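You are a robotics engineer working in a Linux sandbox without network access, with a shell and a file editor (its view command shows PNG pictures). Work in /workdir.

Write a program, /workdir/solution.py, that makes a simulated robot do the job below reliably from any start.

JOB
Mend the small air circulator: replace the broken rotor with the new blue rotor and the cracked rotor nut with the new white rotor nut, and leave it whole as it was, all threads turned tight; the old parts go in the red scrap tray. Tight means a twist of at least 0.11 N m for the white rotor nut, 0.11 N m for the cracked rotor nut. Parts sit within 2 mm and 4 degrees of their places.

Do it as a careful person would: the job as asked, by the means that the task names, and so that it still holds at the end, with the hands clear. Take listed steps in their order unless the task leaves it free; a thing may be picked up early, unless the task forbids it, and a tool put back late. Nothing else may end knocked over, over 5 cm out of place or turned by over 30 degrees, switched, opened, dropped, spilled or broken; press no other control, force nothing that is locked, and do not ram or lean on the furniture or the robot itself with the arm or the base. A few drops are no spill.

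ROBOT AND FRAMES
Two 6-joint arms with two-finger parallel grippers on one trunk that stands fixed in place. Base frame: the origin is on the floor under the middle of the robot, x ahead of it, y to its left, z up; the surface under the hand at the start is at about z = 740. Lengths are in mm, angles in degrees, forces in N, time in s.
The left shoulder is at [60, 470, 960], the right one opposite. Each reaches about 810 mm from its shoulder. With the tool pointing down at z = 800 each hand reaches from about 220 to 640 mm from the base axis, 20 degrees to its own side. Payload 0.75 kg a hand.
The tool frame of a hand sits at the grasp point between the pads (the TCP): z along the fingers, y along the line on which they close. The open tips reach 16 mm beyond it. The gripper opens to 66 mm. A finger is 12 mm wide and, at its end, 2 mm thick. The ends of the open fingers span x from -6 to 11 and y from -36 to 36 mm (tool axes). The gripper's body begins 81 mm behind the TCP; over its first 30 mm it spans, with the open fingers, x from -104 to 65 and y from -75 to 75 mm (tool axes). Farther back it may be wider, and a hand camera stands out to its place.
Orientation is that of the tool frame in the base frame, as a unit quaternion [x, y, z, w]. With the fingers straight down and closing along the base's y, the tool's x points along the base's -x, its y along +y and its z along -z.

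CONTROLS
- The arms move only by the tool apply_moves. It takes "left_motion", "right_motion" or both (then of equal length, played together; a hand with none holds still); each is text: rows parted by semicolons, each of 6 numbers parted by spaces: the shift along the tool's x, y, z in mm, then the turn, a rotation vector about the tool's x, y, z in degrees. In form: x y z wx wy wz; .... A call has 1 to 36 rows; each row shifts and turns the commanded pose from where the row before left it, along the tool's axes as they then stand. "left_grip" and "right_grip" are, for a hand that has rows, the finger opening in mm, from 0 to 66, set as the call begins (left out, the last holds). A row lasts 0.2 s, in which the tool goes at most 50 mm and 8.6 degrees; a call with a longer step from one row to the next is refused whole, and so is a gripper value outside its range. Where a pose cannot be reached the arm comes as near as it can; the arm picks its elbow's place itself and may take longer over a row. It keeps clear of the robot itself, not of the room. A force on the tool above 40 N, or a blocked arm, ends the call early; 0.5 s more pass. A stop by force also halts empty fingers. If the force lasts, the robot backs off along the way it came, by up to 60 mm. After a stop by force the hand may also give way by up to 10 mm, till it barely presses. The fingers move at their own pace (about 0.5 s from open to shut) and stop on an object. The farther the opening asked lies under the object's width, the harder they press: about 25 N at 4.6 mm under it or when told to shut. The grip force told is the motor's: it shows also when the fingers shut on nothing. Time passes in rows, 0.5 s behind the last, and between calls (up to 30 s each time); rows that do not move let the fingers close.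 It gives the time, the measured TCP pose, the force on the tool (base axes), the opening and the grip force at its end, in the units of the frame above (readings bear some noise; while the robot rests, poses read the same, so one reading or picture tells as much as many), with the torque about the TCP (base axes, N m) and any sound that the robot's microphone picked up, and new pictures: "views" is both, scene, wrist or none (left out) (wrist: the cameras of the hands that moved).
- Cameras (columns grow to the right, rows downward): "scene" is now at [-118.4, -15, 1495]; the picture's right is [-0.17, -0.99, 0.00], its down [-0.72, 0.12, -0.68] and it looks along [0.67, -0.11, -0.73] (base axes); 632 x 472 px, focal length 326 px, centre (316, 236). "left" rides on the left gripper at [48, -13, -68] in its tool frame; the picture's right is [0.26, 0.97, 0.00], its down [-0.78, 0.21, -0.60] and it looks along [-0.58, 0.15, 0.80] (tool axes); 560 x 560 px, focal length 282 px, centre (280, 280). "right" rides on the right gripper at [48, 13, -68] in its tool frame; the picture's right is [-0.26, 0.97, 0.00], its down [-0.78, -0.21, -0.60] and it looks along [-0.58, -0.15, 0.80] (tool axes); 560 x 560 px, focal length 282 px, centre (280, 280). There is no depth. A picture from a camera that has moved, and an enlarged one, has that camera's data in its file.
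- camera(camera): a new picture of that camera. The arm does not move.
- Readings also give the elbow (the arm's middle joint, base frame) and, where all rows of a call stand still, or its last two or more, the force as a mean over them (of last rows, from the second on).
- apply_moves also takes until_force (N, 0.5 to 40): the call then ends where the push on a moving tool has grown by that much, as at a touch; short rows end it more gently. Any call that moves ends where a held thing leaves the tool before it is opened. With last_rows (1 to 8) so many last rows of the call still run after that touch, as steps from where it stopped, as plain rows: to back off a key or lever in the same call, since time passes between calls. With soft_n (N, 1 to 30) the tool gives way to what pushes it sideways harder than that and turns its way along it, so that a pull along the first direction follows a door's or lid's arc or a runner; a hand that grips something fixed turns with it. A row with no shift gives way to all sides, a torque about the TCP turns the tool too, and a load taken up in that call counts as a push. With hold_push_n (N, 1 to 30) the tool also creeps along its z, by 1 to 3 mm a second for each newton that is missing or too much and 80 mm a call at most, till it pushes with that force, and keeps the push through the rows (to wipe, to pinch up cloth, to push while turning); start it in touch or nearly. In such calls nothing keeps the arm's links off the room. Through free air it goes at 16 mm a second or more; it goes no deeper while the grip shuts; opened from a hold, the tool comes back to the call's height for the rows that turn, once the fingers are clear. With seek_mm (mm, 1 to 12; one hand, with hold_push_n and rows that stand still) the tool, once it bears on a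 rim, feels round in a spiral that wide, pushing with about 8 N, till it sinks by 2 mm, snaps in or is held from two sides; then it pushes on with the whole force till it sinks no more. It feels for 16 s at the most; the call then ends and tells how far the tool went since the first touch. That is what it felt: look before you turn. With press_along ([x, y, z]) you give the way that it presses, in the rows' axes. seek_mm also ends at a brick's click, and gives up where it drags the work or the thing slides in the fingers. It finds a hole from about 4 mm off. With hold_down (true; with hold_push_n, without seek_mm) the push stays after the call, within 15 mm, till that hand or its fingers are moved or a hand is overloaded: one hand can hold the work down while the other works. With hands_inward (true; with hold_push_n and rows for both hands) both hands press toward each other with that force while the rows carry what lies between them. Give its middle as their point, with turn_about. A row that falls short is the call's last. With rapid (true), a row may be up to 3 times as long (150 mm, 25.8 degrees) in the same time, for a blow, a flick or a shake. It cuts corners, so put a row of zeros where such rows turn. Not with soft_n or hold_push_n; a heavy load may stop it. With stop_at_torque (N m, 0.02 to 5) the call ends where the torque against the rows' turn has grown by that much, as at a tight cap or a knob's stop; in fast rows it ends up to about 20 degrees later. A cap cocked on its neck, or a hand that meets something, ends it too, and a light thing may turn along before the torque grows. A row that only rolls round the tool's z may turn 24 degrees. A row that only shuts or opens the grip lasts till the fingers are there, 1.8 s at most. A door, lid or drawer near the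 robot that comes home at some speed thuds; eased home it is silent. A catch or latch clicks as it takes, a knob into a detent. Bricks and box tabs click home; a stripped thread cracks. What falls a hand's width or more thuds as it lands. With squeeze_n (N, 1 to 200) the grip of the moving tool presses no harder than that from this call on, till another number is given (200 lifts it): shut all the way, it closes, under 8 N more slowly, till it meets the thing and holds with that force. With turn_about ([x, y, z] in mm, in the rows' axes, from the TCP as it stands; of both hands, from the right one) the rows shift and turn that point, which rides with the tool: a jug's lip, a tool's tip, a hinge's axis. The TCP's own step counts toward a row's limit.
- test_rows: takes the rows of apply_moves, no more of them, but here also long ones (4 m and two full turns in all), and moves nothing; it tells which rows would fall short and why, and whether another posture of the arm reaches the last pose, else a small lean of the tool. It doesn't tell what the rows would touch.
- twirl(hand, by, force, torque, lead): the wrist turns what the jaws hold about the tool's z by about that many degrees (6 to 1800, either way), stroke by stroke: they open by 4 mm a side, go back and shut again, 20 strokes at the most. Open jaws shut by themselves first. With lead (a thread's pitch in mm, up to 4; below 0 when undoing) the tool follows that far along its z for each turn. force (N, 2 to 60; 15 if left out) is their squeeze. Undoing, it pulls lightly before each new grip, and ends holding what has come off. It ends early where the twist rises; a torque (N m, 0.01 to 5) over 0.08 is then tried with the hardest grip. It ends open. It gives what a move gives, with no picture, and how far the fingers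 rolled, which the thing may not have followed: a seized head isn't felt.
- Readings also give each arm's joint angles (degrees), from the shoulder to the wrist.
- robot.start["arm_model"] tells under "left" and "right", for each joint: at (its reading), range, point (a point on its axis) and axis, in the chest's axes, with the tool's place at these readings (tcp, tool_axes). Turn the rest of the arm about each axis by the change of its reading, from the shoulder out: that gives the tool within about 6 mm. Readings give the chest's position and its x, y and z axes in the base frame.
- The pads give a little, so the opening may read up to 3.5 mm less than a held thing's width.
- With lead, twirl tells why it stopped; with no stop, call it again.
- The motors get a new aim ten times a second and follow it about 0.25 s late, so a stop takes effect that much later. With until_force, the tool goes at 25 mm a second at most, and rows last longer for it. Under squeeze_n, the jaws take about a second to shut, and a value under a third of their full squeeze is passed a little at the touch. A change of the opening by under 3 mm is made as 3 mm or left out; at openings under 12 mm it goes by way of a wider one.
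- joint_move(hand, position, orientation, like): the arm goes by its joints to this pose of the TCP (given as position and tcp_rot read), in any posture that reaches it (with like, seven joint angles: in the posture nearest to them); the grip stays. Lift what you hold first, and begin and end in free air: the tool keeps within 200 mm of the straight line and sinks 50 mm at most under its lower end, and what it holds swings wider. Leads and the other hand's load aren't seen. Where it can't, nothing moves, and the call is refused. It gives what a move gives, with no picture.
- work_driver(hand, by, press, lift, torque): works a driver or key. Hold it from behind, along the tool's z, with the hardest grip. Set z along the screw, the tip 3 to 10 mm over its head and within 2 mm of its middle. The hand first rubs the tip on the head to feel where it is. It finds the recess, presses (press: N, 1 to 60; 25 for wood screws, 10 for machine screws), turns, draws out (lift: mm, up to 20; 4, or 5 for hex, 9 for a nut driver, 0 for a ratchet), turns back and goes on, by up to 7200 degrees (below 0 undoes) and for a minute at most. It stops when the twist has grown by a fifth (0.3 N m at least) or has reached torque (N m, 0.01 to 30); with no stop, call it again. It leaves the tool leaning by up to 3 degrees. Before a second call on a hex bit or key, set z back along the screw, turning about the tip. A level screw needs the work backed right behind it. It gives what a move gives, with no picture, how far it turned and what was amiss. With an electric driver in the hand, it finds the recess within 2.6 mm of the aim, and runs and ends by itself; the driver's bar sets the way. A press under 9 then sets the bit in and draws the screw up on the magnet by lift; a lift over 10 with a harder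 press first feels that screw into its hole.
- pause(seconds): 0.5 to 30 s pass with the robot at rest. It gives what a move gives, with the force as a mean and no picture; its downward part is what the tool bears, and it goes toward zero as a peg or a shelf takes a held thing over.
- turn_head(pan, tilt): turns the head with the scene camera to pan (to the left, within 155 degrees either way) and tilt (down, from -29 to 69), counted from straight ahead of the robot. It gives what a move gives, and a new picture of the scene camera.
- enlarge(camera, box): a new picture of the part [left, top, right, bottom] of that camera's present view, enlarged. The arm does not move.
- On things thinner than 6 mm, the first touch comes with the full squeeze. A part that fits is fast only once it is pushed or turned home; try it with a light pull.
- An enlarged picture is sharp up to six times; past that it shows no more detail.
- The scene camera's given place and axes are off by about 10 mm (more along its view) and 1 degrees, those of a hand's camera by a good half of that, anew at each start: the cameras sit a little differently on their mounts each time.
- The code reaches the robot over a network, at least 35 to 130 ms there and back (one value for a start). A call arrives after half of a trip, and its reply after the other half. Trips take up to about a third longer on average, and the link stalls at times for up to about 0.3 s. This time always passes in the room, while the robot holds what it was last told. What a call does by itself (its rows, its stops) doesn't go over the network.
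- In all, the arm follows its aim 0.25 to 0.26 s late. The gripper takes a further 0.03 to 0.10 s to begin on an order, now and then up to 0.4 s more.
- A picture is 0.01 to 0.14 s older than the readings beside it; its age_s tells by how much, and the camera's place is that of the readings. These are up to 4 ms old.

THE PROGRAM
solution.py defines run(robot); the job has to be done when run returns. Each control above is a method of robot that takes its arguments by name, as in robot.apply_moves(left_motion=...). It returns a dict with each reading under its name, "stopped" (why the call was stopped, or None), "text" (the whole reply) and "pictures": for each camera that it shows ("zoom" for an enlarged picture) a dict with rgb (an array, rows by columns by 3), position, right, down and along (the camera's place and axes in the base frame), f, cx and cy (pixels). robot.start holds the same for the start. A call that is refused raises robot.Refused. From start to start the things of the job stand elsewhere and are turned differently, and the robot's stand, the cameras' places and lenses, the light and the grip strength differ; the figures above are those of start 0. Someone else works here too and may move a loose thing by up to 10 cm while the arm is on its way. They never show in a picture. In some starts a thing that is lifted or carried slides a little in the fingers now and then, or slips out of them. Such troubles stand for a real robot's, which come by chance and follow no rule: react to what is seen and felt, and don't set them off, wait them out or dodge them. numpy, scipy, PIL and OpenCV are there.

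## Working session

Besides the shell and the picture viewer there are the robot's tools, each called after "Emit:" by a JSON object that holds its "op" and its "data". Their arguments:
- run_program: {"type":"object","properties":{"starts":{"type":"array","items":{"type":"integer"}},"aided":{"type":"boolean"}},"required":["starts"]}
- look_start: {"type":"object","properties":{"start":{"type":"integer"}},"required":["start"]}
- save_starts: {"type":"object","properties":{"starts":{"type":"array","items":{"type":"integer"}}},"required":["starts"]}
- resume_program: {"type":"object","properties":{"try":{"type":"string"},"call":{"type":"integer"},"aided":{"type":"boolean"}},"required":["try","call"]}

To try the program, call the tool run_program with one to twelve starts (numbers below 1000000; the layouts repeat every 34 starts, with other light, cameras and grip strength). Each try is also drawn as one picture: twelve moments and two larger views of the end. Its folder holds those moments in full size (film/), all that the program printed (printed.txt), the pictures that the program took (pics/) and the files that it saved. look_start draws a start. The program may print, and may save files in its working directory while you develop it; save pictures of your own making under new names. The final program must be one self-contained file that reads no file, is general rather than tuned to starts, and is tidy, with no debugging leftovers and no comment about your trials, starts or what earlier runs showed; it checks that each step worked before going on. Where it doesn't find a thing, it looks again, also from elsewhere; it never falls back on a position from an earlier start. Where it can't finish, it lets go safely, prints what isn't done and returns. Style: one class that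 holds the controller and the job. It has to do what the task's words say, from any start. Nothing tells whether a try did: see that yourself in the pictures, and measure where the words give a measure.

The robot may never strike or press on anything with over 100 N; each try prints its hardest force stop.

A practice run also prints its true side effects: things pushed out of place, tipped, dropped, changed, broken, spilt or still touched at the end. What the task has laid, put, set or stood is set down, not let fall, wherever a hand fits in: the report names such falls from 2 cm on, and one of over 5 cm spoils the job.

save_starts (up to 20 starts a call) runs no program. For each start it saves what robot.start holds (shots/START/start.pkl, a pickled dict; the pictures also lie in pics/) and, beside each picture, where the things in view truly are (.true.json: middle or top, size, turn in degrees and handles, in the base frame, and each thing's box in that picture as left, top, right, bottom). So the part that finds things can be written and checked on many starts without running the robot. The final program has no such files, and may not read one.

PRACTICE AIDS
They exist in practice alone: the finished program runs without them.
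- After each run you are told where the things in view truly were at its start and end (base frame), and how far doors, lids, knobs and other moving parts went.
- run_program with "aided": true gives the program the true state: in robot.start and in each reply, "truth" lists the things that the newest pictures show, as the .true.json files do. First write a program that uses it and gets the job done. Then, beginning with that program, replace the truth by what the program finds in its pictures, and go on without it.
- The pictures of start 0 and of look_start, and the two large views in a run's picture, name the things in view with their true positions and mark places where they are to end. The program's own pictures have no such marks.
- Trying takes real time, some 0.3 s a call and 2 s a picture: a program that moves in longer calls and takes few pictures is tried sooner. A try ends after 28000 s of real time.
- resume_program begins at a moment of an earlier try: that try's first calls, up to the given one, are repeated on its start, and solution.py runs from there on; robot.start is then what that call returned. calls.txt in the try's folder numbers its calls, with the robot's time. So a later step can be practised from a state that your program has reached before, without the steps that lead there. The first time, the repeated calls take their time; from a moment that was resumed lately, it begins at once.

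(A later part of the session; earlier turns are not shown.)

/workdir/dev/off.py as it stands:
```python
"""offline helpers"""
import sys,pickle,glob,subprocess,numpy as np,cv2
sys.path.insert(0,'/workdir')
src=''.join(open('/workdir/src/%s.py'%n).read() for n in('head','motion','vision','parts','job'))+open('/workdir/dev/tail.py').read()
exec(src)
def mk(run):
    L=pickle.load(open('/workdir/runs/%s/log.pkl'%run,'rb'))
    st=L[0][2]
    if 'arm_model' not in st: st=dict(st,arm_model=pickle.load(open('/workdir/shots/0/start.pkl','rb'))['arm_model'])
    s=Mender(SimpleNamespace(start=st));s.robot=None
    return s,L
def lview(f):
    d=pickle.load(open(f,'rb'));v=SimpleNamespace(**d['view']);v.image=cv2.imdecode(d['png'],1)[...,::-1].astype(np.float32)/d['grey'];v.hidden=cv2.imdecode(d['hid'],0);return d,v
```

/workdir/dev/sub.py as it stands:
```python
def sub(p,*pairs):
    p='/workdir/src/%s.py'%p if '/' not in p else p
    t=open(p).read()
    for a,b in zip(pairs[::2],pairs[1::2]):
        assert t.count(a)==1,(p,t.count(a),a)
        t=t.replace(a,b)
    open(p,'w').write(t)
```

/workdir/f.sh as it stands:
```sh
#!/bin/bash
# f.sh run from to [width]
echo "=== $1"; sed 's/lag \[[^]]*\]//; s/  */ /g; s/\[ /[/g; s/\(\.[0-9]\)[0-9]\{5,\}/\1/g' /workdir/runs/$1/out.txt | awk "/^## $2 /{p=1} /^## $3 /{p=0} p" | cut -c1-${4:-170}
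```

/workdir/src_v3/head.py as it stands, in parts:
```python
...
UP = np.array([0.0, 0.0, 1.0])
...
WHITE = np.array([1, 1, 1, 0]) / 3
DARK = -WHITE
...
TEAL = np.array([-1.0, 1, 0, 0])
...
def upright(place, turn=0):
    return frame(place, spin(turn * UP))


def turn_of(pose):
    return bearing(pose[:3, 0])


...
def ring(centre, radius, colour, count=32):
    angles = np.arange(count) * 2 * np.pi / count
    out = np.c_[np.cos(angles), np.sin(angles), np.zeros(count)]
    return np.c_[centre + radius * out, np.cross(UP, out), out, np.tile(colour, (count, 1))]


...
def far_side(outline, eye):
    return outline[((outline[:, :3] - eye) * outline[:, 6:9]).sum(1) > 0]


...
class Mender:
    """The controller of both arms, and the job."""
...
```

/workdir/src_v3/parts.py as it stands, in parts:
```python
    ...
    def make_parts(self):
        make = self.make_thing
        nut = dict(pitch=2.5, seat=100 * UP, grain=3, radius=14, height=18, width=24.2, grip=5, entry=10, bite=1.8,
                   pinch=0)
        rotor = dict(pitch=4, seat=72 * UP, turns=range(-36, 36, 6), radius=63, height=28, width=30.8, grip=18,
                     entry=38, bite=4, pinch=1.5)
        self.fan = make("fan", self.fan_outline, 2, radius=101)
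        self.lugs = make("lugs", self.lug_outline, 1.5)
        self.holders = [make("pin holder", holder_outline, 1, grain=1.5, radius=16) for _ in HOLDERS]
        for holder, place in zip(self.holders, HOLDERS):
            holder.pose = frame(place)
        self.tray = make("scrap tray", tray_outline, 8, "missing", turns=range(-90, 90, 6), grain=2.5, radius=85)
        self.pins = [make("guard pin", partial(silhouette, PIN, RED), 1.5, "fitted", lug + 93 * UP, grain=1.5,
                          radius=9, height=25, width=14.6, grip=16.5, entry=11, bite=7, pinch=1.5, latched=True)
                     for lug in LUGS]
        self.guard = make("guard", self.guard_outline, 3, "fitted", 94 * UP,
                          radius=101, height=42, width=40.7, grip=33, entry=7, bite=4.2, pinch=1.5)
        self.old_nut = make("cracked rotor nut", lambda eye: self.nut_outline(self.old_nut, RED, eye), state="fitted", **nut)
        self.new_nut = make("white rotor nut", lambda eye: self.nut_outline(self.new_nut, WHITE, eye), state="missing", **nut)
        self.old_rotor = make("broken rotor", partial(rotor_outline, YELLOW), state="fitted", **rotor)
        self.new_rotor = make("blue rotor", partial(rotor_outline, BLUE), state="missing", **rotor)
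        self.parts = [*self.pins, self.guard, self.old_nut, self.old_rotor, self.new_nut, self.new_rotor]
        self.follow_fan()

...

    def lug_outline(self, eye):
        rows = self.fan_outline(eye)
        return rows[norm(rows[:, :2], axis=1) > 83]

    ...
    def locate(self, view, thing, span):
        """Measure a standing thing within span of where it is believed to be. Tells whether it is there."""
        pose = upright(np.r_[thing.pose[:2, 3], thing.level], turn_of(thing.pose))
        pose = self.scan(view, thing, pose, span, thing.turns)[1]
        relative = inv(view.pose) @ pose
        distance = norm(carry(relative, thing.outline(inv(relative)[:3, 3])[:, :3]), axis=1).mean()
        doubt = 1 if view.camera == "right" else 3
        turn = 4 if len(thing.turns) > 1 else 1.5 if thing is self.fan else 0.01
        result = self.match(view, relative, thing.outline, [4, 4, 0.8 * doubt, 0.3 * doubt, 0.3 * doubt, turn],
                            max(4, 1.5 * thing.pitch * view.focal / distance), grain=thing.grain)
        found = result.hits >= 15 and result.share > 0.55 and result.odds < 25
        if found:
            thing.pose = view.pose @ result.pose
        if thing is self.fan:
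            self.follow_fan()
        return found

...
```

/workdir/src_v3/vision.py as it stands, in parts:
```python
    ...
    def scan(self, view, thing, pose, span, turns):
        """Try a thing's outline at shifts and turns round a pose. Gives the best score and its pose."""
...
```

```bash
cd /workdir && for s in 2 20 30 7 8 9; do ./f.sh 053_start$s 1 2 150 | grep -v "^ shut" ; done
```

```text
=== 053_start2
## 1 drawing the first guard pin
 63 approach right guard pin hd 29 lean 0
 67 loc fan h36 s1.00 o0 [-0.1 -2. -0.3] y29.1 t0.0 T [0, -2, 0] y29 t0
 68 loc guard pin h38 s1.00 o0 [44.5 -82.2 93.1] y29.1 t0.0 T [45, -82, 93] y29 t0
 83 lower [45.1 -82.2 115.1] to 106.1/8: 115.2/1.2 113.6/2.3 110.4/1.8 109.0/2.9 108.9/4.8 108.8/7.4 108.8/9.4 108.8/10.4 [47.6 -80.6]
 SOUND 84 pop
 85 creep [47.6 -80.6 113.8] 0 err [-0.3 -0.3 -2.1] Fz -1.9
 86 creep [47.6 -80.6 113.8] -2 err [-0.3 -0.3 -0.7] Fz -1.2
 91 hold guard pin h20 s0.91 o0 d [0.1 -0.7 0. ] [-0.9 0.1 1.9] [-129.2 -245.3 24.7] y8.1 t0.7 T [-130, -245, 24] y8 t1
 92 loc pin holder h42 s1.00 o0 [-129.6 -245.1 0.5] y-0.0 t0.0 T 
 settle [-0.8 0.4 2.6] 5 [0.2 -0.5 0.1] [-0.1 0.2 -0.1] fr [12 55 55 10 18 25]
 100 lower [-127.6 -244.7 15.6] to 11.0/3: 12.4/0.9 11.5/1.8 [-129.2 -244.8]
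 105 lower [-129.2 -244.8 11.5] to 3.0/3: 9.2/2.0 8.3/2.7 5.8/1.5 3.7/2.8 2.6/1.9 [-129.4 -244.5]
== dump s02 call 107 t 155.9
=== 053_start20
## 1 drawing the first guard pin
 112 approach right guard pin hd 37 lean 0
 116 loc fan h33 s0.94 o1 [-1.5 -5.3 -0.4] y36.9 t0.0 T [-1, -5, 0] y36 t0
 117 loc guard pin h37 s1.00 o0 [53.4 -79. 93.2] y36.9 t0.0 T [53, -79, 93] y36 t0
 126 lower [57.4 -77.1 118.9] to 109.5/8: 117.7/0.1 116.8/0.8 112.5/-1.1 112.4/0.0 109.2/1.2 [64.9 -71.6]
 SOUND 128 pop
 128 creep [64.9 -71.6 114.2] 0 err [0.9 -0.8 -4.7] Fz -4.6
 SOUND 129 snap
 129 creep [64.9 -71.6 114.2] -2 err [-0.2 -1.5 -4.1] Fz -5.6
 130 creep [64.9 -71.6 114.2] -4 err [-0.2 1.5 -1.2] Fz -6.0
 132 lower [64.8 -70.1 113. ] to 109.2/3: 110.2/-2.4 109.3/-1.6 [68. -70.6]
 133 lower [67.3 -69.5 109.5] to 109.5/12: [67.3 -69.5]
 135 creep [67.3 -69.5 114.5] 0 err [-0.1 -2. -4.6] Fz -2.9
 136 creep [67.3 -69.5 114.5] -2 err [0.4 -1.5 -4.4] Fz -4.7
 137 creep [67.3 -69.5 114.5] -4 err [0.4 -1.1 -4.5] Fz -5.3
 138 creep [67.3 -69.5 114.5] -6 err [-0.2 0.3 -2.1] Fz -5.8
 139 creep [67.3 -69.5 114.5] -8 err [-1. 3.4 2.1] Fz -8.3
 141 lower [66.3 -66.1 116.6] to 109.5/3: 112.3/-2.8 109.9/-1.2 [70.9 -68.5]
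 145 lower [72.5 -66.3 111.6] to 109.5/16: 110.3/0.1 110.4/2.1 105.4/-0.1 [75.8 -64.8]
 SETBACK 147 []
While drawing the first guard pin: the fingers didn't close on the guard pin.
 150 approach right guard pin hd 37 lean 0
 155 loc fan h33 s0.87 o1 [2.1 -3.7 0.2] y38.0 t0.0 T [1, -4, 0] y38 t0
 156 loc guard pin h38 s1.00 o0 [58.7 -76.3 93.3] y38.0 t0.0 T [59, -76, 93] y34 t0
 169 lower [59.3 -75.7 116.6] to 107.2/8: 112.6/-0.4 110.1/1.5 109.1/1.3 109.0/1.4 108.8/3.2 108.6/5.2 108.5/7.0 108.5/9.6 [68.2 -69.5]
 171 creep [68.2 -69.5 113.5] 0 err [1.1 -1.3 -4.4] Fz -1.7
 172 creep [68.2 -69.5 113.5] -2 err [-0.3 -1.9 -3.8] Fz -6.0
 173 creep [68.2 -69.5 113.5] -4 err [1. 0.1 -3.5] Fz -6.1
 174 creep [68.2 -69.5 113.5] -6 err [1.1 0.2 -3.5] Fz -5.6
 175 creep [68.2 -69.5 113.5] -8 err [-0.4 2.4 0.5] Fz -8.2
 177 lower [67.8 -67.1 114. ] to 108.5/3: 109.1/-1.8 109.0/-0.8 [71.5 -67.9]
 186 lower [72.5 -67. 110.6] to 107.2/12: 108.5/-0.1 108.5/1.6 108.1/3.4 108.0/5.7 108.0/6.5 108.0/6.5 107.9/8.8 107.8/10.8 [74.9 -65.8]
 188 creep [74.9 -65.8 112.8] 0 err [-2.4 0.2 -1.3] Fz -4.9
 194 lower [72.5 -65.6 111.4] to 107.8/3: 108.5/0.9 108.5/1.1 108.5/2.3 108.5/3.1 108.5/3.5 108.4/4.2 [75. -65.9]
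 195 lower [77. -64.6 107.5] to 107.2/16: [77. -64.6]
 197 creep [77. -64.6 112.5] 0 err [-1.9 -1.3 -5. ] Fz -6.6
 198 creep [77. -64.6 112.5] -2 err [-0.1 -0.2 -5.2] Fz -4.7
 199 creep [77. -64.6 112.5] -4 err [-0.1 -0.2 -5.3] Fz -4.3
 200 creep [77. -64.6 112.5] -6 err [-0.8 -0.3 -4.4] Fz -5.3
 201 creep [77. -64.6 112.5] -8 err [-0.8 0.5 -3.4] Fz -5.6
 202 creep [77. -64.6 112.5] -10 err [-1.2 1.6 -1.5] Fz -9.6
 203 lower [75.8 -63. 111. ] to 107.5/3: 107.2/-0.8 [78.8 -63.6]
 SETBACK 203 []
While drawing the first guard pin: the guard pin doesn't come loose.
 206 approach right guard pin hd 38 lean 0
 211 loc fan h35 s0.92 o8 [2.8 -5.5 0.3] y41.9 t0.1 T [2, -6, 0] y42 t0
 212 loc guard pin h40 s1.00 o0 [64.2 -73.9 93.3] y41.9 t0.0 T [64, -74, 93] y31 t0
 223 lower [65.9 -74.2 115.5] to 106.7/8: 114.5/0.4 111.1/0.0 110.7/1.4 108.8/3.0 108.8/4.4 108.7/6.8 108.6/9.2 [70.2 -71. ]
 SOUND 224 pop
 225 creep [70.2 -71. 113.6] 0 err [-0.7 -0.1 -4.6] Fz -5.2
 226 creep [70.2 -71. 113.6] -2 err [1.1 -0.1 0.8] Fz -2.3
 231 hold guard pin h20 s1.00 o1 d [-0.6 -3.2 0.3] [-1.7 0.7 0.3] [-128.4 -241.7 26.3] y30.8 t3.6 T [-129, -242, 25] y19 t2
 232 loc pin holder h56 s1.00 o0 [-129.7 -244.9 0. ] y-0.0 t0.0 T 
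 settle [-0.8 0.2 2.3] 2 [0.8 -0.2 -0.9] [0.1 -0.1 0. ] fr [41 55 55 10 29 25]
 237 lower [-128.2 -244.3 14.7] to 10.5/3: 12.1/1.7 10.7/2.9 [-128.5 -245.6]
 240 lower [-128.5 -245.6 10.7] to 2.5/3: 7.7/2.2 5.4/2.1 3.1/8.8 [-129.6 -245.1]
== dump s02 call 242 t 293.1
=== 053_start30
=== 053_start7
## 1 drawing the first guard pin
 63 approach right guard pin hd 45 lean 0
 67 loc fan h33 s0.89 o1 [-33.9 -22.4 -0.5] y45.1 t0.0 T [-33, -22, 0] y44 t0
 68 loc guard pin h39 s1.00 o0 [31.6 -87.2 93.3] y45.1 t0.0 T [31, -87, 93] y44 t0
 79 lower [32. -87.2 114.8] to 105.8/8: 110.6/1.2 109.8/0.0 109.7/0.8 108.8/4.1 108.7/8.7 108.6/11.4 [33.1 -86. ]
 SOUND 80 pop
 81 creep [33.1 -86. 113.6] 0 err [-0.5 0.1 -4.6] Fz -1.7
 82 creep [33.1 -86. 113.6] -2 err [-0.3 0.4 -0.3] Fz -1.0
 87 hold guard pin h29 s1.00 o0 d [0.4 -0.5 -0. ] [-0.4 -0.2 1.9] [-130.6 -244.7 24.8] y35.3 t0.3 T [-131, -245, 25] y35 t1
 88 loc pin holder h49 s1.00 o0 [-130.1 -245.1 0.2] y0.0 t0.0 T 
 settle [-0.6 -0.6 2.5] 8 [1.3 0.1 -0.1] [-1.4 0.1 -0.2] fr [22 55 55 10 7 25]
 100 lower [-129.9 -243.8 15.4] to 10.7/3: 14.2/2.6 13.5/1.5 10.6/1.6 [-129.8 -243.9]
 104 lower [-129.8 -243.9 10.6] to 2.7/3: 8.3/2.1 6.8/2.4 4.8/2.0 3.1/2.7 [-129.5 -244.3]
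== dump s02 call 106 t 157.6
=== 053_start8
## 1 drawing the first guard pin
 84 approach right guard pin hd 33 lean 0
 88 NOLOC fan h13 s0.35 o0 [1.6 -12.8 -0. ] y33.4 t0.0 T [2, -13, 0] y-14 t0
 SETBACK 88 []
While drawing the first guard pin: the fan isn't seen where it should be.
 88 approach right guard pin hd 33 lean 0
 91 NOLOC fan h13 s0.35 o0 [1.6 -12.7 0. ] y33.4 t0.0 T [2, -13, 0] y-14 t0
 SETBACK 91 []
While drawing the first guard pin: the fan isn't seen where it should be.
 91 approach right guard pin hd 33 lean 0
 94 NOLOC fan h13 s0.35 o0 [1.4 -12.8 -0. ] y33.4 t0.0 T [2, -13, 0] y-14 t0
 SETBACK 94 []
While drawing the first guard pin: the fan isn't seen where it should be.
 94 approach right guard pin hd 33 lean 0
 97 NOLOC fan h13 s0.35 o0 [1.4 -12.7 -0. ] y33.4 t0.0 T [2, -13, 0] y-14 t0
 SETBACK 97 []
While drawing the first guard pin: the fan isn't seen where it should be.
GAVE UP
guard pin [24, 76, 93] y-14 t0 [-21, -103, 93] y-14 t0 | guard [2, -13, 94] y-14 t0 | fan [2, -13, 0] y-14 t0
real time 150 cpu 13
=== 053_start9
## 1 drawing the first guard pin
 180 approach right guard pin hd 33 lean 0
 184 loc fan h33 s1.00 o0 [-1.3 -3.1 -0.4] y33.6 t0.0 T [-1, -3, 0] y33 t0
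 185 loc guard pin h38 s1.00 o0 [49.4 -79.8 93. ] y33.6 t0.0 T [50, -80, 93] y33 t0
 194 lower [50. -79.5 113.7] to 104.8/8: 111.8/1.5 109.9/2.2 109.0/4.5 109.0/6.4 109.1/7.5 109.0/9.9 [52.3 -79.2]
 SOUND 195 pop
 196 creep [52.3 -79.2 114. ] 0 err [-1.1 0.7 -3.5] Fz -1.8
 197 creep [52.3 -79.2 114. ] -2 err [-0.8 0.8 -1.5] Fz -2.6
 202 hold guard pin h19 s0.95 o0 d [0.2 0.1 -0. ] [-0.8 -0.2 1. ] [-128.4 -244. 26.2] y11.1 t0.5 T [-128, -244, 26] y11 t2
 203 loc pin holder h48 s1.00 o0 [-130. -245.1 0.1] y0.0 t0.0 T 
 settle [-4.3 -1.1 2.5] 8 [2.2 0.1 -0. ] [1. -0.3 0.1] fr [22 55 55 10 15 25]
 214 lower [-126.4 -244.9 15.4] to 10.6/3: 11.9/0.8 10.0/2.7 [-129.5 -245.4]
 217 lower [-129.5 -245.4 10. ] to 2.6/3: 7.4/2.3 4.7/2.6 2.2/1.6 [-129.6 -245.4]
== dump s02 call 219 t 255.6
```

```bash
cd /workdir && for s in 2 30 7 8 9; do ./f.sh 053_start$s 14 15 150 | grep -v "^ shut" ; done; cat dev/lay.py
```

```text
=== 053_start2
=== 053_start30
=== 053_start7
=== 053_start8
=== 053_start9
import json,numpy as np,pickle
for i in range(34):
    th=[]
    for c in ('scene','left','right'):
        th+=json.load(open(f'shots/{i}/pics/000_{c}.true.json'))['things']
    def g(n):
        for t in th:
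            if t['name']==n and 'centre' in t: return t
    s=pickle.load(open(f'shots/{i}/start.pkl','rb'))
    f=np.array(g('small fan body')['centre']);o=''
    for n in ('white rotor nut','blue rotor','red scrap tray','fan parts board'):
        t=g(n)
        if t is None: o+=' None';continue
        p=np.array(t['centre']);o+=' | %s y%d R%d L%d'%((p-f)[:2].astype(int).tolist(),t['yaw'],np.hypot(p[0]-60,p[1]+470),np.hypot(p[0]-60,p[1]-470)) if n!='fan parts board' else ''
    print(i,f[:2].astype(int).tolist(),g('small fan body')['yaw'],'R%d'%np.hypot(f[0]-60,f[1]+470),o)
```

```bash
cd /workdir && for s in 2 20 30 7 8 9; do ./f.sh 053_start$s 0 1 150 | grep -v "^ shut" | grep -v search | tail -n +3 | head -40; done; python3 dev/lay.py
```

```text
 49 loc fan h103 s1.00 o0 [-0.2 -0.3 -0.2] y0.0 t0.1 T [0, 0, 0] y0 t0
 49 loc fan h103 s1.00 o0 [-0.2 -0.3 -0.2] y0.0 t0.1 T [0, 0, 0] y0 t0
 49 approach right guard hd 17 lean 0
 52 loc fan h83 s1.00 o0 [-0.1 -0.2 -0.2] y0.0 t0.0 T [0, 0, 0] y0 t0
 53 loc guard h38 s0.95 o0 [-0.1 -0.2 93.8] y0.0 t0.0 T [0, 0, 94] y0 t0
 tw 57 35 p0.0 [1.1 -0.7 38.1] Mz -0.81 j6 -1.97 
 63 loc fan h86 s0.98 o6 [0.3 -1.7 -0.4] y29.1 t0.1 T [0, -2, 0] y29 t0
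 63 loc fan h86 s0.98 o1 [0.3 -1.7 -0.4] y29.1 t0.1 T [0, -2, 0] y29 t0
== dump s01 call 63 t 114.2
 49 loc fan h109 s1.00 o0 [-0.2 -0.2 -0. ] y-0.0 t0.1 T [0, 0, 0] y0 t0
 49 loc fan h109 s1.00 o0 [-0.2 -0.2 -0. ] y-0.0 t0.1 T [0, 0, 0] y0 t0
 49 approach right guard hd 22 lean 4
 52 loc fan h83 s0.99 o0 [0.2 0.1 -0.1] y0.0 t0.1 T [0, 0, 0] y0 t0
 53 loc guard h38 s1.00 o0 [0.1 0.2 94.3] y0.0 t0.0 T [0, 0, 94] y0 t0
 tw 58 43 p0.0 [-0.4 -1.4 41.2] Mz -0.49 j6 -1.09 
 64 loc fan h57 s0.56 o0 [0.1 -0.6 -0. ] y42.6 t0.0 T [0, -1, 0] y4 t0
 64 loc fan h89 s1.00 o8 [0.1 -0.8 0.1] y3.6 t0.1 T [0, -1, 0] y4 t0
 64 approach right guard hd 24 lean 4
 67 loc fan h84 s0.99 o1 [-0. -1. 0.2] y3.5 t0.2 T [0, -1, 0] y4 t0
 68 loc guard h37 s1.00 o0 [-0.1 -0.7 94.2] y3.5 t0.0 T [0, -1, 94] y4 t0
 tw 74 40 p0.0 [-4.6 -6.3 36.6] Mz -0.54 j6 -1.44 
 80 loc fan h62 s0.58 o0 [-2.7 -3.4 -0. ] y42.2 t0.0 T [-3, -3, 0] y9 t0
 80 loc fan h85 s0.92 o1 [-2.6 -3.2 -0.2] y9.5 t0.2 T [-3, -3, 0] y9 t0
 80 approach right guard hd 26 lean 4
 83 loc fan h81 s0.98 o1 [-2.4 -2.9 -0.2] y9.4 t0.3 T [-3, -3, 0] y9 t0
 84 loc guard h37 s1.00 o0 [-2.6 -3.3 94.2] y9.4 t0.0 T [-2, -3, 94] y9 t0
 tw 89 34 p0.0 [0.8 -1.6 38.6] Mz -0.63 j6 -1.50 
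 95 loc fan h60 s0.58 o0 [-0.8 -3.7 -0.2] y42.0 t0.0 T [-1, -3, 0] y22 t0
 95 loc fan h89 s1.00 o0 [-0.8 -3.6 -0.3] y22.0 t0.1 T [-1, -3, 0] y22 t0
 95 approach right guard hd 33 lean 4
 98 loc fan h88 s0.99 o0 [-1.2 -3.7 0.2] y22.1 t0.1 T [-1, -3, 0] y22 t0
 99 loc guard h38 s1.00 o0 [-1.4 -3.9 94.4] y22.1 t0.0 T [-1, -4, 94] y22 t0
 tw 104 21 p0.0 [0.7 -1.9 38.5] Mz -0.77 j6 -1.78 
 SETBACK 106 []
While drawing the fan into easy reach: the fan doesn't slide to its place.
 112 loc fan h65 s0.61 o0 [-0.5 -5.3 -0.1] y42.0 t0.0 T [-1, -5, 0] y36 t0
 112 loc fan h99 s0.99 o3 [-0.8 -4.7 -0.1] y36.5 t0.5 T [-1, -5, 0] y36 t0
== dump s01 call 112 t 170.6
 49 loc fan h106 s0.99 o0 [0.2 0.1 -0.1] y-0.0 t0.1 T [0, 0, 0] y0 t0
 49 loc fan h106 s0.99 o0 [0.2 0.1 -0.1] y-0.0 t0.1 T [0, 0, 0] y0 t0
 49 approach right guard hd 14 lean 12
 52 loc fan h87 s0.93 o0 [-0.2 -0.3 -0.1] y0.0 t0.0 T [0, 0, 0] y0 t0
 53 loc guard h35 s1.00 o0 [-0.2 -0.1 93.5] y0.0 t0.0 T [0, 0, 94] y0 t0
 tw 59 28 p0.0 [-35.9 1.9 45.6] Mz -0.11 j6 -0.63 
 65 loc fan h98 s0.99 o1 [-25.6 17.8 0.2] y29.9 t0.2 T [-26, 18, 0] y30 t0
 65 loc fan h98 s0.99 o1 [-25.6 17.8 0.2] y29.9 t0.2 T [-26, 18, 0] y30 t0
 65 approach right guard hd 29 lean 8
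 68 loc fan h98 s0.99 o2 [-25.7 18.2 0. ] y29.8 t0.4 T [-26, 18, 0] y30 t0
 69 loc guard h36 s1.00 o0 [-25.6 17.2 93.8] y29.8 t0.0 T [-25, 18, 94] y30 t0
 tw 73 -2 p0.0 [-14.1 -12. 44.4] Mz -0.16 j6 -0.34 
 79 loc fan h99 s0.98 o0 [-26.3 17.9 -0. ] y30.2 t0.1 T [-26, 18, 0] y30 t0
 79 loc fan h99 s0.98 o1 [-26.3 17.9 -0.1] y30.2 t0.1 T [-26, 18, 0] y30 t0
 79 approach right guard hd 29 lean 8
 82 loc fan h99 s0.98 o1 [-25.8 18.1 -0.1] y30.1 t0.3 T [-26, 18, 0] y30 t0
 83 loc guard h36 s1.00 o0 [-25.6 17.7 93.8] y30.1 t0.0 T [-26, 18, 94] y30 t0
 tw 87 -2 p0.0 [-12.8 -12.1 45. ] Mz -0.07 j6 -0.47 
 93 loc fan h98 s0.93 o1 [-26.8 16.8 -0.2] y29.3 t0.2 T [-26, 17, 0] y29 t0
 93 loc fan h98 s0.93 o1 [-26.8 16.8 -0.2] y29.3 t0.2 T [-26, 17, 0] y29 t0
 93 approach right guard hd 29 lean 8
 96 loc fan h97 s0.97 o2 [-26.9 16.8 0. ] y29.5 t0.5 T [-26, 17, 0] y29 t0
 97 loc guard h36 s1.00 o0 [-26.3 16.5 94. ] y29.5 t0.0 T [-26, 16, 94] y29 t0
 tw 104 -1 p0.0 [-9. -8.8 44.9] Mz -0.19 j6 -0.26 
 SETBACK 106 []
While drawing the fan into easy reach: the fan doesn't slide to its place.
 112 loc fan h105 s0.97 o0 [-27.8 17. -0. ] y29.8 t0.2 T [-27, 17, 0] y30 t0
 112 loc fan h104 s0.96 o1 [-27.7 17. -0. ] y29.8 t0.2 T [-27, 17, 0] y30 t0
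 112 approach right guard hd 30 lean 8
 115 loc fan h99 s0.97 o1 [-27.7 16.9 -0. ] y30.0 t0.3 T [-27, 17, 0] y30 t0
 116 loc guard h36 s1.00 o0 [-27.6 17.2 93.7] y30.0 t0.0 T [-27, 17, 94] y30 t0
 tw 121 1 p0.0 [-9.5 -6.4 45.3] Mz -0.11 j6 -0.58 
 127 loc fan h120 s0.98 o0 [-27.3 17.3 -0.1] y30.5 t0.2 T [-27, 17, 0] y30 t0
 127 loc fan h120 s0.98 o1 [-27.3 17.3 -0.1] y30.5 t0.2 T [-27, 17, 0] y30 t0
 127 approach right guard hd 31 lean 8
 130 loc fan h100 s0.99 o1 [-27. 17.3 -0.4] y30.5 t0.2 T [-27, 17, 0] y30 t0
 131 loc guard h36 s1.00 o0 [-26.9 17. 93.6] y30.5 t0.0 T [-27, 17, 94] y30 t0
 tw 139 0 p0.0 [-12.5 -8.8 43.6] Mz -0.09 j6 -0.25 
 145 loc fan h93 s0.95 o0 [-27.5 17.5 0. ] y30.6 t0.1 T [-28, 17, 0] y31 t0
 145 loc fan h94 s0.96 o0 [-27.5 17.5 0. ] y30.6 t0.1 T [-28, 17, 0] y31 t0
 49 loc fan h100 s0.95 o0 [0.1 0. -0.3] y0.0 t0.1 T [0, 0, 0] y0 t0
 49 loc fan h100 s0.95 o0 [0.1 0. -0.3] y0.0 t0.1 T [0, 0, 0] y0 t0
 49 approach right guard hd 24 lean 12
 52 loc fan h73 s0.91 o0 [-0. 0.3 -0.1] y0.0 t0.1 T [0, 0, 0] y0 t0
 53 loc guard h37 s1.00 o0 [-0.1 0.2 93.8] y0.0 t0.0 T [0, 0, 94] y0 t0
 tw 57 47 p0.0 [-33.3 -24.1 38.4] Mz -0.38 j6 -0.81 
 63 loc fan h105 s1.00 o8 [-33.4 -21.4 0.1] y44.5 t0.6 T [-33, -22, 0] y44 t0
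 63 loc fan h105 s1.00 o4 [-33.4 -21.4 0.1] y44.5 t0.5 T [-33, -22, 0] y44 t0
== dump s01 call 63 t 116.6
 49 loc fan h106 s0.99 o0 [-0.2 -0.1 0.2] y0.0 t0.1 T [0, 0, 0] y0 t0
 49 loc fan h106 s0.99 o0 [-0.2 -0.1 0.2] y0.0 t0.1 T [0, 0, 0] y0 t0
 49 approach right guard hd 19 lean 0
 52 loc fan h87 s0.99 o0 [0.1 0.1 -0.2] y0.1 t0.0 T [0, 0, 0] y0 t0
 53 loc guard h37 s0.97 o0 [0.1 0.2 94. ] y0.1 t0.0 T [0, 0, 94] y0 t0
 tw 57 39 p0.0 [-12.6 -20.9 38.3] Mz -0.03 j6 -0.08 
 STOP 58 apply_moves stopped in row 1 (right hand): the held thing left the tool; the commanded pose is now the measured one
 63 loc fan h78 s0.92 o1 [-0.7 -0.4 0.7] y38.4 t0.1 T [-1, -2, 0] y-2 t0
 63 loc fan h79 s0.77 o1 [-0.8 -0.3 0.7] y50.9 t0.1 T [-1, -2, 0] y-2 t0
 63 approach right guard hd 45 lean 0
 66 loc fan h59 s0.61 o0 [-1.3 -0.9 -0.5] y50.9 t0.0 T [-1, -2, 0] y-2 t0
 67 loc guard h38 s0.97 o0 [-1.4 -1. 93.9] y50.9 t0.0 T [-1, -1, 94] y-2 t0
 tw 72 -12 p0.0 [-4. -15.2 41.6] Mz 0.19 j6 0.75 
 78 loc fan h68 s0.75 o0 [1.7 -12.2 -0.3] y38.6 t0.0 T [2, -13, 0] y-14 t0
 78 loc fan h67 s0.73 o0 [1.7 -12.2 -0.3] y36.4 t0.0 T [2, -13, 0] y-14 t0
 78 approach right guard hd 38 lean 0
 81 NOLOC fan h54 s0.53 o0 [1.7 -12.3 -0.2] y36.4 t0.0 T [2, -13, 0] y-14 t0
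 SETBACK 81 []
While drawing the fan into easy reach: the fan isn't seen where it should be.
 84 loc fan h54 s0.56 o0 [1.8 -12.7 -0.2] y36.4 t0.1 T [2, -13, 0] y-14 t0
 84 loc fan h55 s0.59 o0 [1.8 -12.7 -0.2] y33.4 t0.0 T [2, -13, 0] y-14 t0
== dump s01 call 84 t 142.3
 49 loc fan h83 s1.00 o0 [-0.2 0.6 -0.1] y-0.0 t0.1 T [0, 0, 0] y0 t0
 49 loc fan h83 s1.00 o0 [-0.2 0.6 -0.1] y-0.0 t0.1 T [0, 0, 0] y0 t0
 49 approach right guard hd 20 lean 0
 52 loc fan h77 s0.99 o0 [0.1 0.1 -0.2] y0.0 t0.0 T [0, 0, 0] y0 t0
 53 loc guard h40 s0.95 o0 [0.1 0.1 93.8] y0.0 t0.0 T [0, 0, 94] y0 t0
 tw 57 39 p0.0 [0.6 -0.6 38.2] Mz -0.47 j6 -1.02 
 63 loc fan h51 s0.67 o0 [0.4 -1.3 -0.1] y38.0 t0.0 T [1, -2, 0] y27 t0
 63 loc fan h75 s1.00 o1 [0.5 -1.5 -0. ] y27.3 t0.2 T [1, -2, 0] y27 t0
 63 approach right guard hd 33 lean 0
 66 loc fan h80 s1.00 o1 [0.9 -1.5 0.3] y27.2 t0.2 T [1, -2, 0] y27 t0
 67 loc guard h42 s1.00 o0 [0.5 -1.5 94. ] y27.2 t0.0 T [0, -2, 94] y28 t0
 tw 73 12 p0.0 [-0.3 0.5 38.8] Mz -0.65 j6 -1.66 
 79 loc fan h54 s0.72 o0 [-0.4 -0.8 0.1] y37.8 t0.0 T [0, -2, 0] y31 t0
 79 loc fan h73 s1.00 o1 [-0.3 -1.2 0.1] y30.3 t0.3 T [0, -2, 0] y31 t0
 79 approach right guard hd 35 lean 0
 82 loc fan h82 s0.99 o1 [-0.2 -1.6 -0.1] y30.3 t0.4 T [0, -2, 0] y31 t0
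 83 loc guard h42 s1.00 o0 [-0.3 -1.3 93.9] y30.3 t0.0 T [0, -2, 94] y31 t0
 tw 88 9 p0.0 [-0.1 -0.6 38.2] Mz -0.69 j6 -1.56 
 94 loc fan h54 s0.72 o0 [-0.2 -1.1 0.2] y37.5 t0.0 T [0, -2, 0] y31 t0
 94 loc fan h74 s1.00 o1 [-0.1 -1.4 0.3] y30.4 t0.2 T [0, -2, 0] y31 t0
 94 approach right guard hd 35 lean 0
 97 loc fan h81 s0.99 o1 [0.3 -1.7 -0.1] y30.5 t0.3 T [0, -2, 0] y31 t0
 98 loc guard h41 s1.00 o0 [0. -1.4 93.9] y30.5 t0.0 T [0, -2, 94] y31 t0
 tw 106 9 p0.0 [1.3 0.7 39.2] Mz -0.66 j6 -1.19 
 SETBACK 108 []
While drawing the fan into easy reach: the fan doesn't slide to its place.
 114 loc fan h55 s0.70 o0 [-0.1 -1.3 0.1] y37.5 t0.0 T [0, -2, 0] y31 t0
 114 loc fan h78 s1.00 o1 [0. -1.5 0.2] y30.5 t0.1 T [0, -2, 0] y31 t0
 114 approach right guard hd 35 lean 0
 117 loc fan h83 s1.00 o1 [-0. -1.7 -0. ] y30.6 t0.2 T [0, -2, 0] y31 t0
 118 loc guard h42 s1.00 o0 [-0.1 -1.5 94. ] y30.6 t0.0 T [0, -2, 94] y31 t0
 tw 122 8 p0.0 [1.3 -0.3 37.7] Mz -0.63 j6 -1.52 
 128 loc fan h53 s0.72 o0 [0.4 -2.1 -0. ] y37.1 t0.0 T [0, -2, 0] y31 t0
 128 loc fan h75 s1.00 o2 [0.2 -1.7 -0.1] y31.1 t0.4 T [0, -2, 0] y31 t0
 128 approach right guard hd 35 lean 0
 131 loc fan h80 s0.99 o2 [0. -1.6 -0.1] y31.2 t0.4 T [0, -2, 0] y31 t0
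 132 loc guard h41 s1.00 o0 [0.3 -2.2 94. ] y31.2 t0.0 T [0, -3, 94] y31 t0
 tw 140 8 p0.0 [0. -0.2 37.6] Mz -0.62 j6 -1.31 
 146 loc fan h53 s0.68 o0 [0.2 -2.3 0.1] y38.4 t0.1 T [0, -2, 0] y31 t0
 146 loc fan h76 s1.00 o2 [0.1 -1.9 0. ] y31.6 t0.3 T [0, -2, 0] y31 t0
0 [470, -235] -90.0 R472  | [-144, 2] y18 R356 L751 | [50, 174] y-90 R615 L702 | [-20, 354] y-90 R706 L524
1 [420, -85] -90.0 R527  | [-41, -150] y-95 R396 L773 | [50, 174] y-90 R693 L559 | [-20, 354] y-90 R813 L394
2 [470, -185] -90.0 R499  | [-180, -186] y149 R250 L871 | [50, 174] y-90 R649 L665 | [-20, 354] y-90 R748 L492
3 [420, -185] -90.0 R459  | [-27, -188] y-152 R346 L906 | [50, 174] y-90 R615 L632 | [-20, 354] y-90 R723 L454
4 [520, -235] -90.0 R516  | [-92, -202] y-89 R369 L978 | [50, 174] y-90 R653 L736 | [-20, 354] y-90 R735 L562
5 [470, -135] -90.0 R529  | [-167, -65] y144 R363 L712 | [50, 174] y-90 R686 L630 | [-20, 354] y-90 R791 L463
6 [420, -85] -90.0 R527  | [37, -177] y-146 R448 L832 | [50, 174] y-90 R693 L559 | [-20, 354] y-90 R813 L394
7 [470, -35] -90.0 R597  | [-160, -192] y81 R348 L740 | [50, 174] y-90 R763 L566 | [-20, 354] y-90 R880 L418
8 [470, -135] -90.0 R529  | [-88, 141] y24 R574 L564 | [50, 174] y-90 R686 L630 | [-20, 354] y-90 R791 L463
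9 [420, -185] -90.0 R459  | [7, -161] y66 R387 L894 | [50, 174] y-90 R615 L632 | [-20, 354] y-90 R723 L454
10 [470, -135] -90.0 R529  | [-153, -87] y149 R357 L738 | [50, 174] y-90 R686 L630 | [-20, 354] y-90 R791 L463
11 [420, -135] -90.0 R491  | [-147, -81] y-54 R331 L718 | [-49, 191] y97 R611 L517 | [-20, 354] y-90 R768 L422
12 [520, -235] -90.0 R516  | [-21, -162] y-98 R445 L971 | [50, 174] y-90 R653 L736 | [-20, 354] y-90 R735 L562
13 [420, -85] -90.0 R527  | [-94, -169] y68 R342 L771 | [50, 174] y-90 R693 L559 | [-20, 354] y-90 R813 L394
14 [420, -235] -90.0 R429  | [-37, -172] y135 R329 L934 | [50, 174] y-90 R579 L670 | [-20, 354] y-90 R680 L488
15 [420, -85] -90.0 R527  | [39, -183] y150 R447 L838 | [50, 174] y-90 R693 L559 | [-20, 354] y-90 R813 L394
16 [470, -135] -90.0 R529  | [-169, 24] y-113 R432 L629 | [50, 174] y-90 R686 L630 | [-20, 354] y-90 R791 L463
17 [520, -185] -90.0 R541  | [-133, 70] y53 R482 L670 | [50, 174] y-90 R686 L701 | [-20, 354] y-90 R775 L533
18 [470, -135] -90.0 R529  | [-173, -36] y-9 R381 L683 | [50, 174] y-90 R686 L630 | [-20, 354] y-90 R791 L463
19 [420, -85] -90.0 R527  | [-21, -180] y4 R396 L809 | [50, 174] y-90 R693 L559 | [-20, 354] y-90 R813 L394
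20 [470, -85] -90.0 R562  | [-135, -22] y-148 R455 L639 | [29, 183] y-90 R717 L575 | [-20, 354] y-90 R835 L438
21 [420, -185] -90.0 R459  | [-57, 164] y14 R541 L576 | [50, 174] y-90 R615 L632 | [-20, 354] y-90 R723 L454
22 [520, -185] -90.0 R541  | [-115, -143] y-147 R373 L869 | [50, 174] y-90 R686 L701 | [-20, 354] y-90 R775 L533
23 [420, -185] -90.0 R459  | [-24, -134] y-69 R368 L857 | [50, 174] y-90 R615 L632 | [-20, 354] y-90 R723 L454
24 [470, -185] -90.0 R499  | [-30, -183] y33 R393 L920 | [50, 174] y-90 R649 L665 | [-20, 354] y-90 R748 L492
25 [420, -85] -90.0 R527  | [-141, -138] y-132 R330 L726 | [50, 174] y-90 R693 L559 | [-20, 354] y-90 R813 L394
26 [470, -35] -90.0 R597  | [20, -178] y-116 R500 L807 | [50, 174] y-90 R763 L566 | [-20, 354] y-90 R880 L418
27 [470, -135] -90.0 R529  | [-157, -78] y137 R360 L728 | [50, 174] y-90 R686 L630 | [-20, 354] y-90 R791 L463
28 [470, -85] -90.0 R562  | [13, -137] y-46 R490 L811 | [50, 174] y-90 R723 L597 | [-20, 354] y-90 R835 L438
29 [420, -85] -90.0 R527  | [-32, -179] y84 R387 L803 | [50, 174] y-90 R693 L559 | [-20, 354] y-90 R813 L394
30 [570, -185] -90.0 R584  | [16, -135] y122 R546 L949 | [-2, 183] y-4 R690 L693 | [-20, 354] y-90 R805 L575
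31 [520, -135] -90.0 R569  | [-154, -193] y-154 R337 L854 | [-35, 185] y99 R671 L597 | [-20, 354] y-90 R817 L506
32 [470, -135] -90.0 R529  | [-178, -121] y9 R315 L762 | [50, 174] y-90 R686 L630 | [-20, 354] y-90 R791 L463
33 [470, -35] -90.0 R597  | [-149, 30] y66 R533 L541 | [50, 174] y-90 R763 L566 | [-20, 354] y-90 R880 L418
```

```bash
cd /workdir && cat >> dev/sub.py <<'EOF'
def cut(p,a,b,new):
    p='/workdir/src/%s.py'%p if '/' not in p else p
    t=open(p).read();i=t.index(a);j=t.index(b,i);open(p,'w').write(t[:i]+new+t[j:])
EOF
cat > /tmp/e1.py <<'EOF'
exec(open('/workdir/dev/sub.py').read())
sub('parts','''        self.lugs = make("lugs", self.lug_outline, 1.5)
''','''        self.rim = make("fan's rim", self.round_outline, 2, radius=101)
        self.lugs = make("lugs", self.lug_outline, 1.5)
''','''    def lug_outline(self, eye):
''','''    def round_outline(self, eye):
        """What the fan shows at any turn."""
        if self.guard.state != "fitted":
            return np.vstack([ring(100 * UP, 82, WHITE, 120), ring(100 * UP, 74.9, DARK, 60)])
        return np.vstack([ring(104.2 * UP, 82, WHITE, 120), far_side(ring(134.2 * UP, 20.9, TEAL, 48), eye)])

    def lug_outline(self, eye):
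''','''        pose = upright(np.r_[thing.pose[:2, 3], thing.level], turn_of(thing.pose))
''','''        body = self.fan if thing is self.rim else thing
        pose = upright(np.r_[body.pose[:2, 3], body.level], turn_of(body.pose))
''','''            thing.pose = view.pose @ result.pose
        if thing is self.fan:
''','''            body.pose = view.pose @ result.pose
        if body is self.fan:
''')
EOF
python3 /tmp/e1.py
cat > dev/t_survey.py <<'EOF'
exec(open('/workdir/dev/off.py').read())
import re
rng=np.random.default_rng(0)
for d in sorted(glob.glob('/workdir/runs/05[35]_*')):
    s,L=mk(d.split('/')[-1]);prev=None;k=0
    for l in open(d+'/out.txt'):
        m=re.match(r'\s*(\d+) (loc|NOLOC) fan .*T \[(-?\d+), (-?\d+), (-?\d+)\] y(-?\d+) t(\d+)',l)
        if not m: prev=None;continue
        n=int(m[1])
        if n!=prev: prev=n;continue
        k+=1
        if k>8: break
        D,v=lview(d+'/o_%03d.pkl'%n)
        for p,x in zip(s.parts,D['before']['states']): p.state=x
        T=np.array([int(m[3]),int(m[4]),0.]);y=int(m[6])
        s.fan.pose=upright(T+np.r_[rng.uniform(-40,40,2),0],y+rng.uniform(-45,45))
        last={}
        def match(*a,**k):
            last['r']=Mender.match(s,*a,**k);return last['r']
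        s.match=match
        ok=s.locate(v,s.rim,60);r0=last['r'];e0=(s.fan.pose[:3,3]-T)[:2]
        sc,s.fan.pose=s.scan(v,s.lugs,s.fan.pose,0,range(-60,61))
        other=max(s.scan(v,s.lugs,s.fan.pose,0,list(range(-80,-7))+list(range(8,80)))[0],0)
        ok2=s.locate(v,s.fan,2);r1=last['r']
        r2=s.match(v,inv(v.pose)@s.fan.pose,s.lugs.outline,[.3,.3,.3,.1,.1,.1],3)
        print(d[-10:],n,''.join(x[0] for x in D['before']['states'][:3]),'rim',ok,'h%d s%.2f'%(r0.hits,r0.share),e0,'scan %.2f/%.2f'%(sc,other),ok2,'s%.2f'%r1.share,'lug h%d s%.2f'%(r2.hits,r2.share),(s.fan.pose[:3,3]-T)[:2],'dy %.1f'%(turn_of(s.fan.pose)-y))
EOF
python3 dev/t_survey.py | sed 's/  */ /g; s/\[ /[/g' > /tmp/o.txt; wc -l /tmp/o.txt; awk 'NR%2==0' /tmp/o.txt | cut -c1-130
```

```text
111 /tmp/o.txt
053_start2 63 fff rim True h99 s0.98 [0.4 0.1] scan 0.72/0.16 True s0.98 lug h30 s1.00 [0.3 0.3] dy 0.1
053_start2 204 ssf rim True h89 s0.89 [-0.1 0.1] scan 0.99/0.27 True s0.99 lug h50 s1.00 [0. 0.2] dy 0.1
053_start2 363 fff rim True h99 s0.98 [-0.5 0.5] scan 0.52/0.13 True s0.89 lug h23 s1.00 [-0.2 0.2] dy -0.3
53_start20 49 fff rim True h105 s0.95 [-0.2 -0.3] scan 1.00/0.28 True s1.00 lug h42 s1.00 [-0.2 -0.2] dy -0.0
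53_start20 80 fff rim True h107 s0.98 [0.2 -0.5] scan 0.50/0.03 True s0.92 lug h21 s1.00 [0.4 -0.2] dy 0.5
53_start20 112 fff rim True h103 s0.95 [0.5 -0.3] scan 0.78/0.06 True s0.99 lug h34 s1.00 [0.2 0.3] dy 0.5
53_start20 354 ssf rim True h95 s0.92 [-0.2 1.2] scan 0.98/0.27 True s1.00 lug h50 s1.00 [-0. 1.3] dy 0.5
53_start30 49 fff rim True h105 s0.96 [0.3 -0. ] scan 1.00/0.22 True s0.99 lug h42 s1.00 [0.2 0.1] dy -0.0
53_start30 79 fff rim True h117 s0.97 [-0.2 -0.3] scan 0.40/0.06 True s0.98 lug h17 s1.00 [-0.3 -0.1] dy 0.2
53_start30 112 fff rim True h122 s0.98 [-0.9 0.2] scan 0.54/0.07 True s0.96 lug h23 s0.96 [-0.7 -0. ] dy -0.2
53_start30 145 fff rim True h117 s0.97 [0.4 0.6] scan 0.38/0.07 True s0.96 lug h16 s1.00 [0.5 0.5] dy -0.4
053_start7 49 fff rim True h100 s0.93 [0.2 -0.2] scan 0.99/0.21 True s0.95 lug h42 s1.00 [0.1 0. ] dy 0.0
053_start7 217 ssl rim True h87 s0.80 [-0.5 -0.3] scan 0.99/0.17 True s0.86 lug h40 s0.80 [-0.5 -0.4] dy 0.4
053_start7 464 fff rim True h54 s0.95 [-0.1 0.5] scan 0.99/0.03 True s1.00 lug h43 s1.00 [0.1 -0.2] dy -0.3
053_start7 499 fff rim True h96 s0.95 [-0.5 -0.1] scan 1.00/0.28 True s1.00 lug h42 s1.00 [-0.8 0. ] dy -0.1
053_start8 49 fff rim True h103 s0.95 [-0.2 -0.3] scan 0.99/0.17 True s0.99 lug h43 s1.00 [-0.2 -0.1] dy 0.0
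053_start8 78 fff rim True h106 s0.95 [-0.4 0.9] scan 0.64/0.10 True s0.86 lug h27 s1.00 [-0.5 0.7] dy -0.2
053_start9 49 fff rim True h95 s0.95 [-0.2 0.4] scan 0.59/0.21 True s1.00 lug h25 s1.00 [-0.2 0.6] dy -0.0
053_start9 79 fff rim True h94 s0.98 [-0.4 1.2] scan 0.49/0.26 True s1.00 lug h21 s1.00 [-0.3 0.8] dy -0.7
053_start9 114 fff rim True h98 s1.00 [-0.1 0.7] scan 0.52/0.21 True s1.00 lug h22 s1.00 [0. 0.5] dy -0.5
053_start9 146 fff rim True h95 s1.00 [0.3 -0.3] scan 0.57/0.21 True s1.00 lug h24 s1.00 [0.1 0.1] dy 0.6
055_start0 187 ssl rim True h95 s0.78 [0.5 -0.2] scan 1.00/0.39 True s0.85 lug h40 s0.80 [0.4 -0.2] dy 0.1
055_start0 446 ssl rim True h88 s0.80 [0.1 -0.2] scan 1.00/0.24 True s0.84 lug h40 s0.80 [0.1 -0.2] dy 0.2
055_start0 593 ssf rim True h93 s0.85 [-0. 1.9] scan 0.99/0.25 True s0.98 lug h50 s1.00 [0.1 1.8] dy -0.4
055_start1 117 sff rim True h89 s0.88 [-0.7 0.5] scan 0.56/0.39 True s0.77 lug h23 s0.85 [-0.4 0.4] dy -0.4
55_start17 126 sff rim True h119 s0.96 [-0.3 0. ] scan 0.60/0.34 True s0.90 lug h29 s0.97 [-0.2 -0. ] dy -0.5
55_start17 205 ssl rim True h103 s0.80 [0. -0.6] scan 0.98/0.65 True s0.84 lug h40 s0.80 [0.1 -0.6] dy -0.3
55_start17 641 ssl rim True h103 s0.81 [-0.6 -0.3] scan 0.98/0.61 True s0.85 lug h40 s0.80 [-0.6 -0.3] dy 0.0
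55_start17 817 fff rim True h110 s0.89 [-0.9 -0.2] scan 0.99/0.20 True s0.99 lug h41 s1.00 [-0.9 -0.3] dy 0.1
55_start20 122 sff rim True h102 s0.97 [0.2 -0.3] scan 0.45/0.27 True s0.84 lug h21 s1.00 [-0.2 -0.3] dy 0.1
55_start20 207 ssl rim True h80 s0.80 [0.1 0.4] scan 0.71/0.35 True s0.85 lug h28 s0.80 [0.1 0.3] dy -0.3
55_start30 123 sff rim True h88 s0.93 [-0.8 0.5] scan 0.25/0.27 True s0.84 lug h7 s0.54 [-0.8 0.5] dy 28.9
55_start30 159 sff rim True h95 s0.93 [-0.5 0.3] scan 0.50/0.24 True s0.92 lug h24 s0.96 [-0.7 0.2] dy -0.2
55_start31 121 sff rim True h94 s0.94 [-0.5 0.8] scan 0.76/0.18 True s1.00 lug h35 s1.00 [-0.6 1. ] dy 0.4
55_start31 195 ssl rim True h83 s0.82 [0.3 0. ] scan 0.98/0.52 True s0.88 lug h40 s0.80 [0.4 0. ] dy -0.2
55_start31 471 ssl rim True h73 s0.81 [-0.5 -0.5] scan 0.96/0.19 True s0.86 lug h40 s0.80 [-0.6 -0.5] dy 0.5
55_start31 793 ssf rim True h76 s0.76 [0.8 -0.8] scan 0.96/0.18 True s0.97 lug h48 s0.96 [1. -0.7] dy 0.1
55_start33 142 sff rim False h45 s0.47 [10.7 -0.3] scan 0.53/0.31 False s0.51 lug h26 s0.74 [10.7 -0.3] dy 0.7
55_start33 148 sff rim False h47 s0.49 [-3.2 0.6] scan 0.77/0.34 False s0.43 lug h25 s0.54 [-3.2 0.6] dy -1.9
055_start4 101 sff rim True h78 s0.93 [0.5 -0.3] scan 0.99/0.17 True s1.00 lug h46 s1.00 [0.6 0.2] dy 0.2
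055_start4 183 ssl rim True h83 s0.79 [-0.1 0.6] scan 1.00/0.33 True s0.83 lug h40 s0.80 [-0.3 0.6] dy 0.5
055_start4 480 ssl rim True h73 s0.77 [-0.2 0.1] scan 1.00/0.23 True s0.82 lug h40 s0.80 [-0.2 0.1] dy -0.4
055_start4 646 ssf rim True h81 s0.79 [0.3 1.1] scan 0.99/0.21 True s0.99 lug h50 s1.00 [0.4 1.2] dy 0.1
055_start5 116 sff rim True h97 s0.94 [0. 0.] scan 0.46/0.11 True s0.89 lug h22 s1.00 [0.5 -0. ] dy 0.3
055_start5 187 ssl rim True h77 s0.85 [-0.2 -0. ] scan 0.46/0.26 True s0.66 lug h15 s0.31 [-0.1 -0. ] dy 7.5
055_start7 121 sff rim True h91 s0.89 [0.4 -0.3] scan 0.74/0.22 True s0.91 lug h37 s0.97 [0.1 0. ] dy 0.4
055_start7 139 sff rim True h89 s0.92 [1.2 -0.7] scan 0.75/0.31 True s0.99 lug h36 s1.00 [0.8 -0.4] dy -0.2
055_start7 235 ssl rim True h81 s0.79 [-0.6 0.5] scan 0.96/0.58 True s0.84 lug h40 s0.80 [-0.5 0.5] dy 0.4
055_start7 368 ssl rim True h49 s0.68 [-0.4 -0. ] scan 0.99/0.61 True s0.79 lug h40 s0.80 [-0.4 -0.1] dy -0.2
055_start8 115 sff rim True h100 s0.95 [0.1 0.5] scan 0.89/0.16 True s0.87 lug h43 s0.98 [0.1 0.5] dy -0.2
055_start8 209 ssl rim True h83 s0.77 [0.8 0.6] scan 0.99/0.27 True s0.83 lug h40 s0.80 [0.7 0.6] dy -0.2
055_start8 506 ssl rim True h72 s0.73 [-0.2 0.5] scan 1.00/0.45 True s0.82 lug h40 s0.80 [-0.2 0.5] dy 0.3
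055_start8 651 ssf rim True h82 s0.80 [0.2 1. ] scan 1.00/0.23 True s0.98 lug h50 s1.00 [0.3 1.1] dy -0.4
055_start9 176 ssl rim True h74 s0.93 [-0.4 0.3] scan 0.49/0.30 True s0.92 lug h20 s0.80 [-0.4 0.3] dy -0.3
055_start9 561 ssl rim True h72 s0.87 [0.2 0.3] scan 0.80/0.35 True s0.90 lug h39 s0.83 [0.2 0.3] dy 0.3
```

```bash
cd /workdir && cat mont.py; ls runs/055_start5/o_187* runs/055_start0/o_187*; python3 mont.py 2 1.2 runs/055_start5/o_187_fan.jpg runs/055_start0/o_187_fan.jpg
```

```text
import sys
from PIL import Image, ImageDraw
def mont(out,files,cols=2,scale=1):
    ims=[Image.open(f).convert('RGB') for f in files]
    ims=[i.resize((int(i.width*scale),int(i.height*scale)),Image.LANCZOS) for i in ims]
    w=max(i.width for i in ims);h=max(i.height for i in ims)
    W=Image.new('RGB',(w*cols,h*((len(ims)+cols-1)//cols)))
    for k,i in enumerate(ims):
        ImageDraw.Draw(i).text((3,3),files[k].replace('runs/','').replace('/pics',''),fill=(0,255,0))
        W.paste(i,(w*(k%cols),h*(k//cols)))
    W.save(out)
if __name__=='__main__':
    mont('/workdir/pics/m.png',sys.argv[3:],int(sys.argv[1]),float(sys.argv[2]))
runs/055_start0/o_187.pkl
runs/055_start0/o_187_fan.jpg
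runs/055_start5/o_187.pkl
runs/055_start5/o_187_fan.jpg
```

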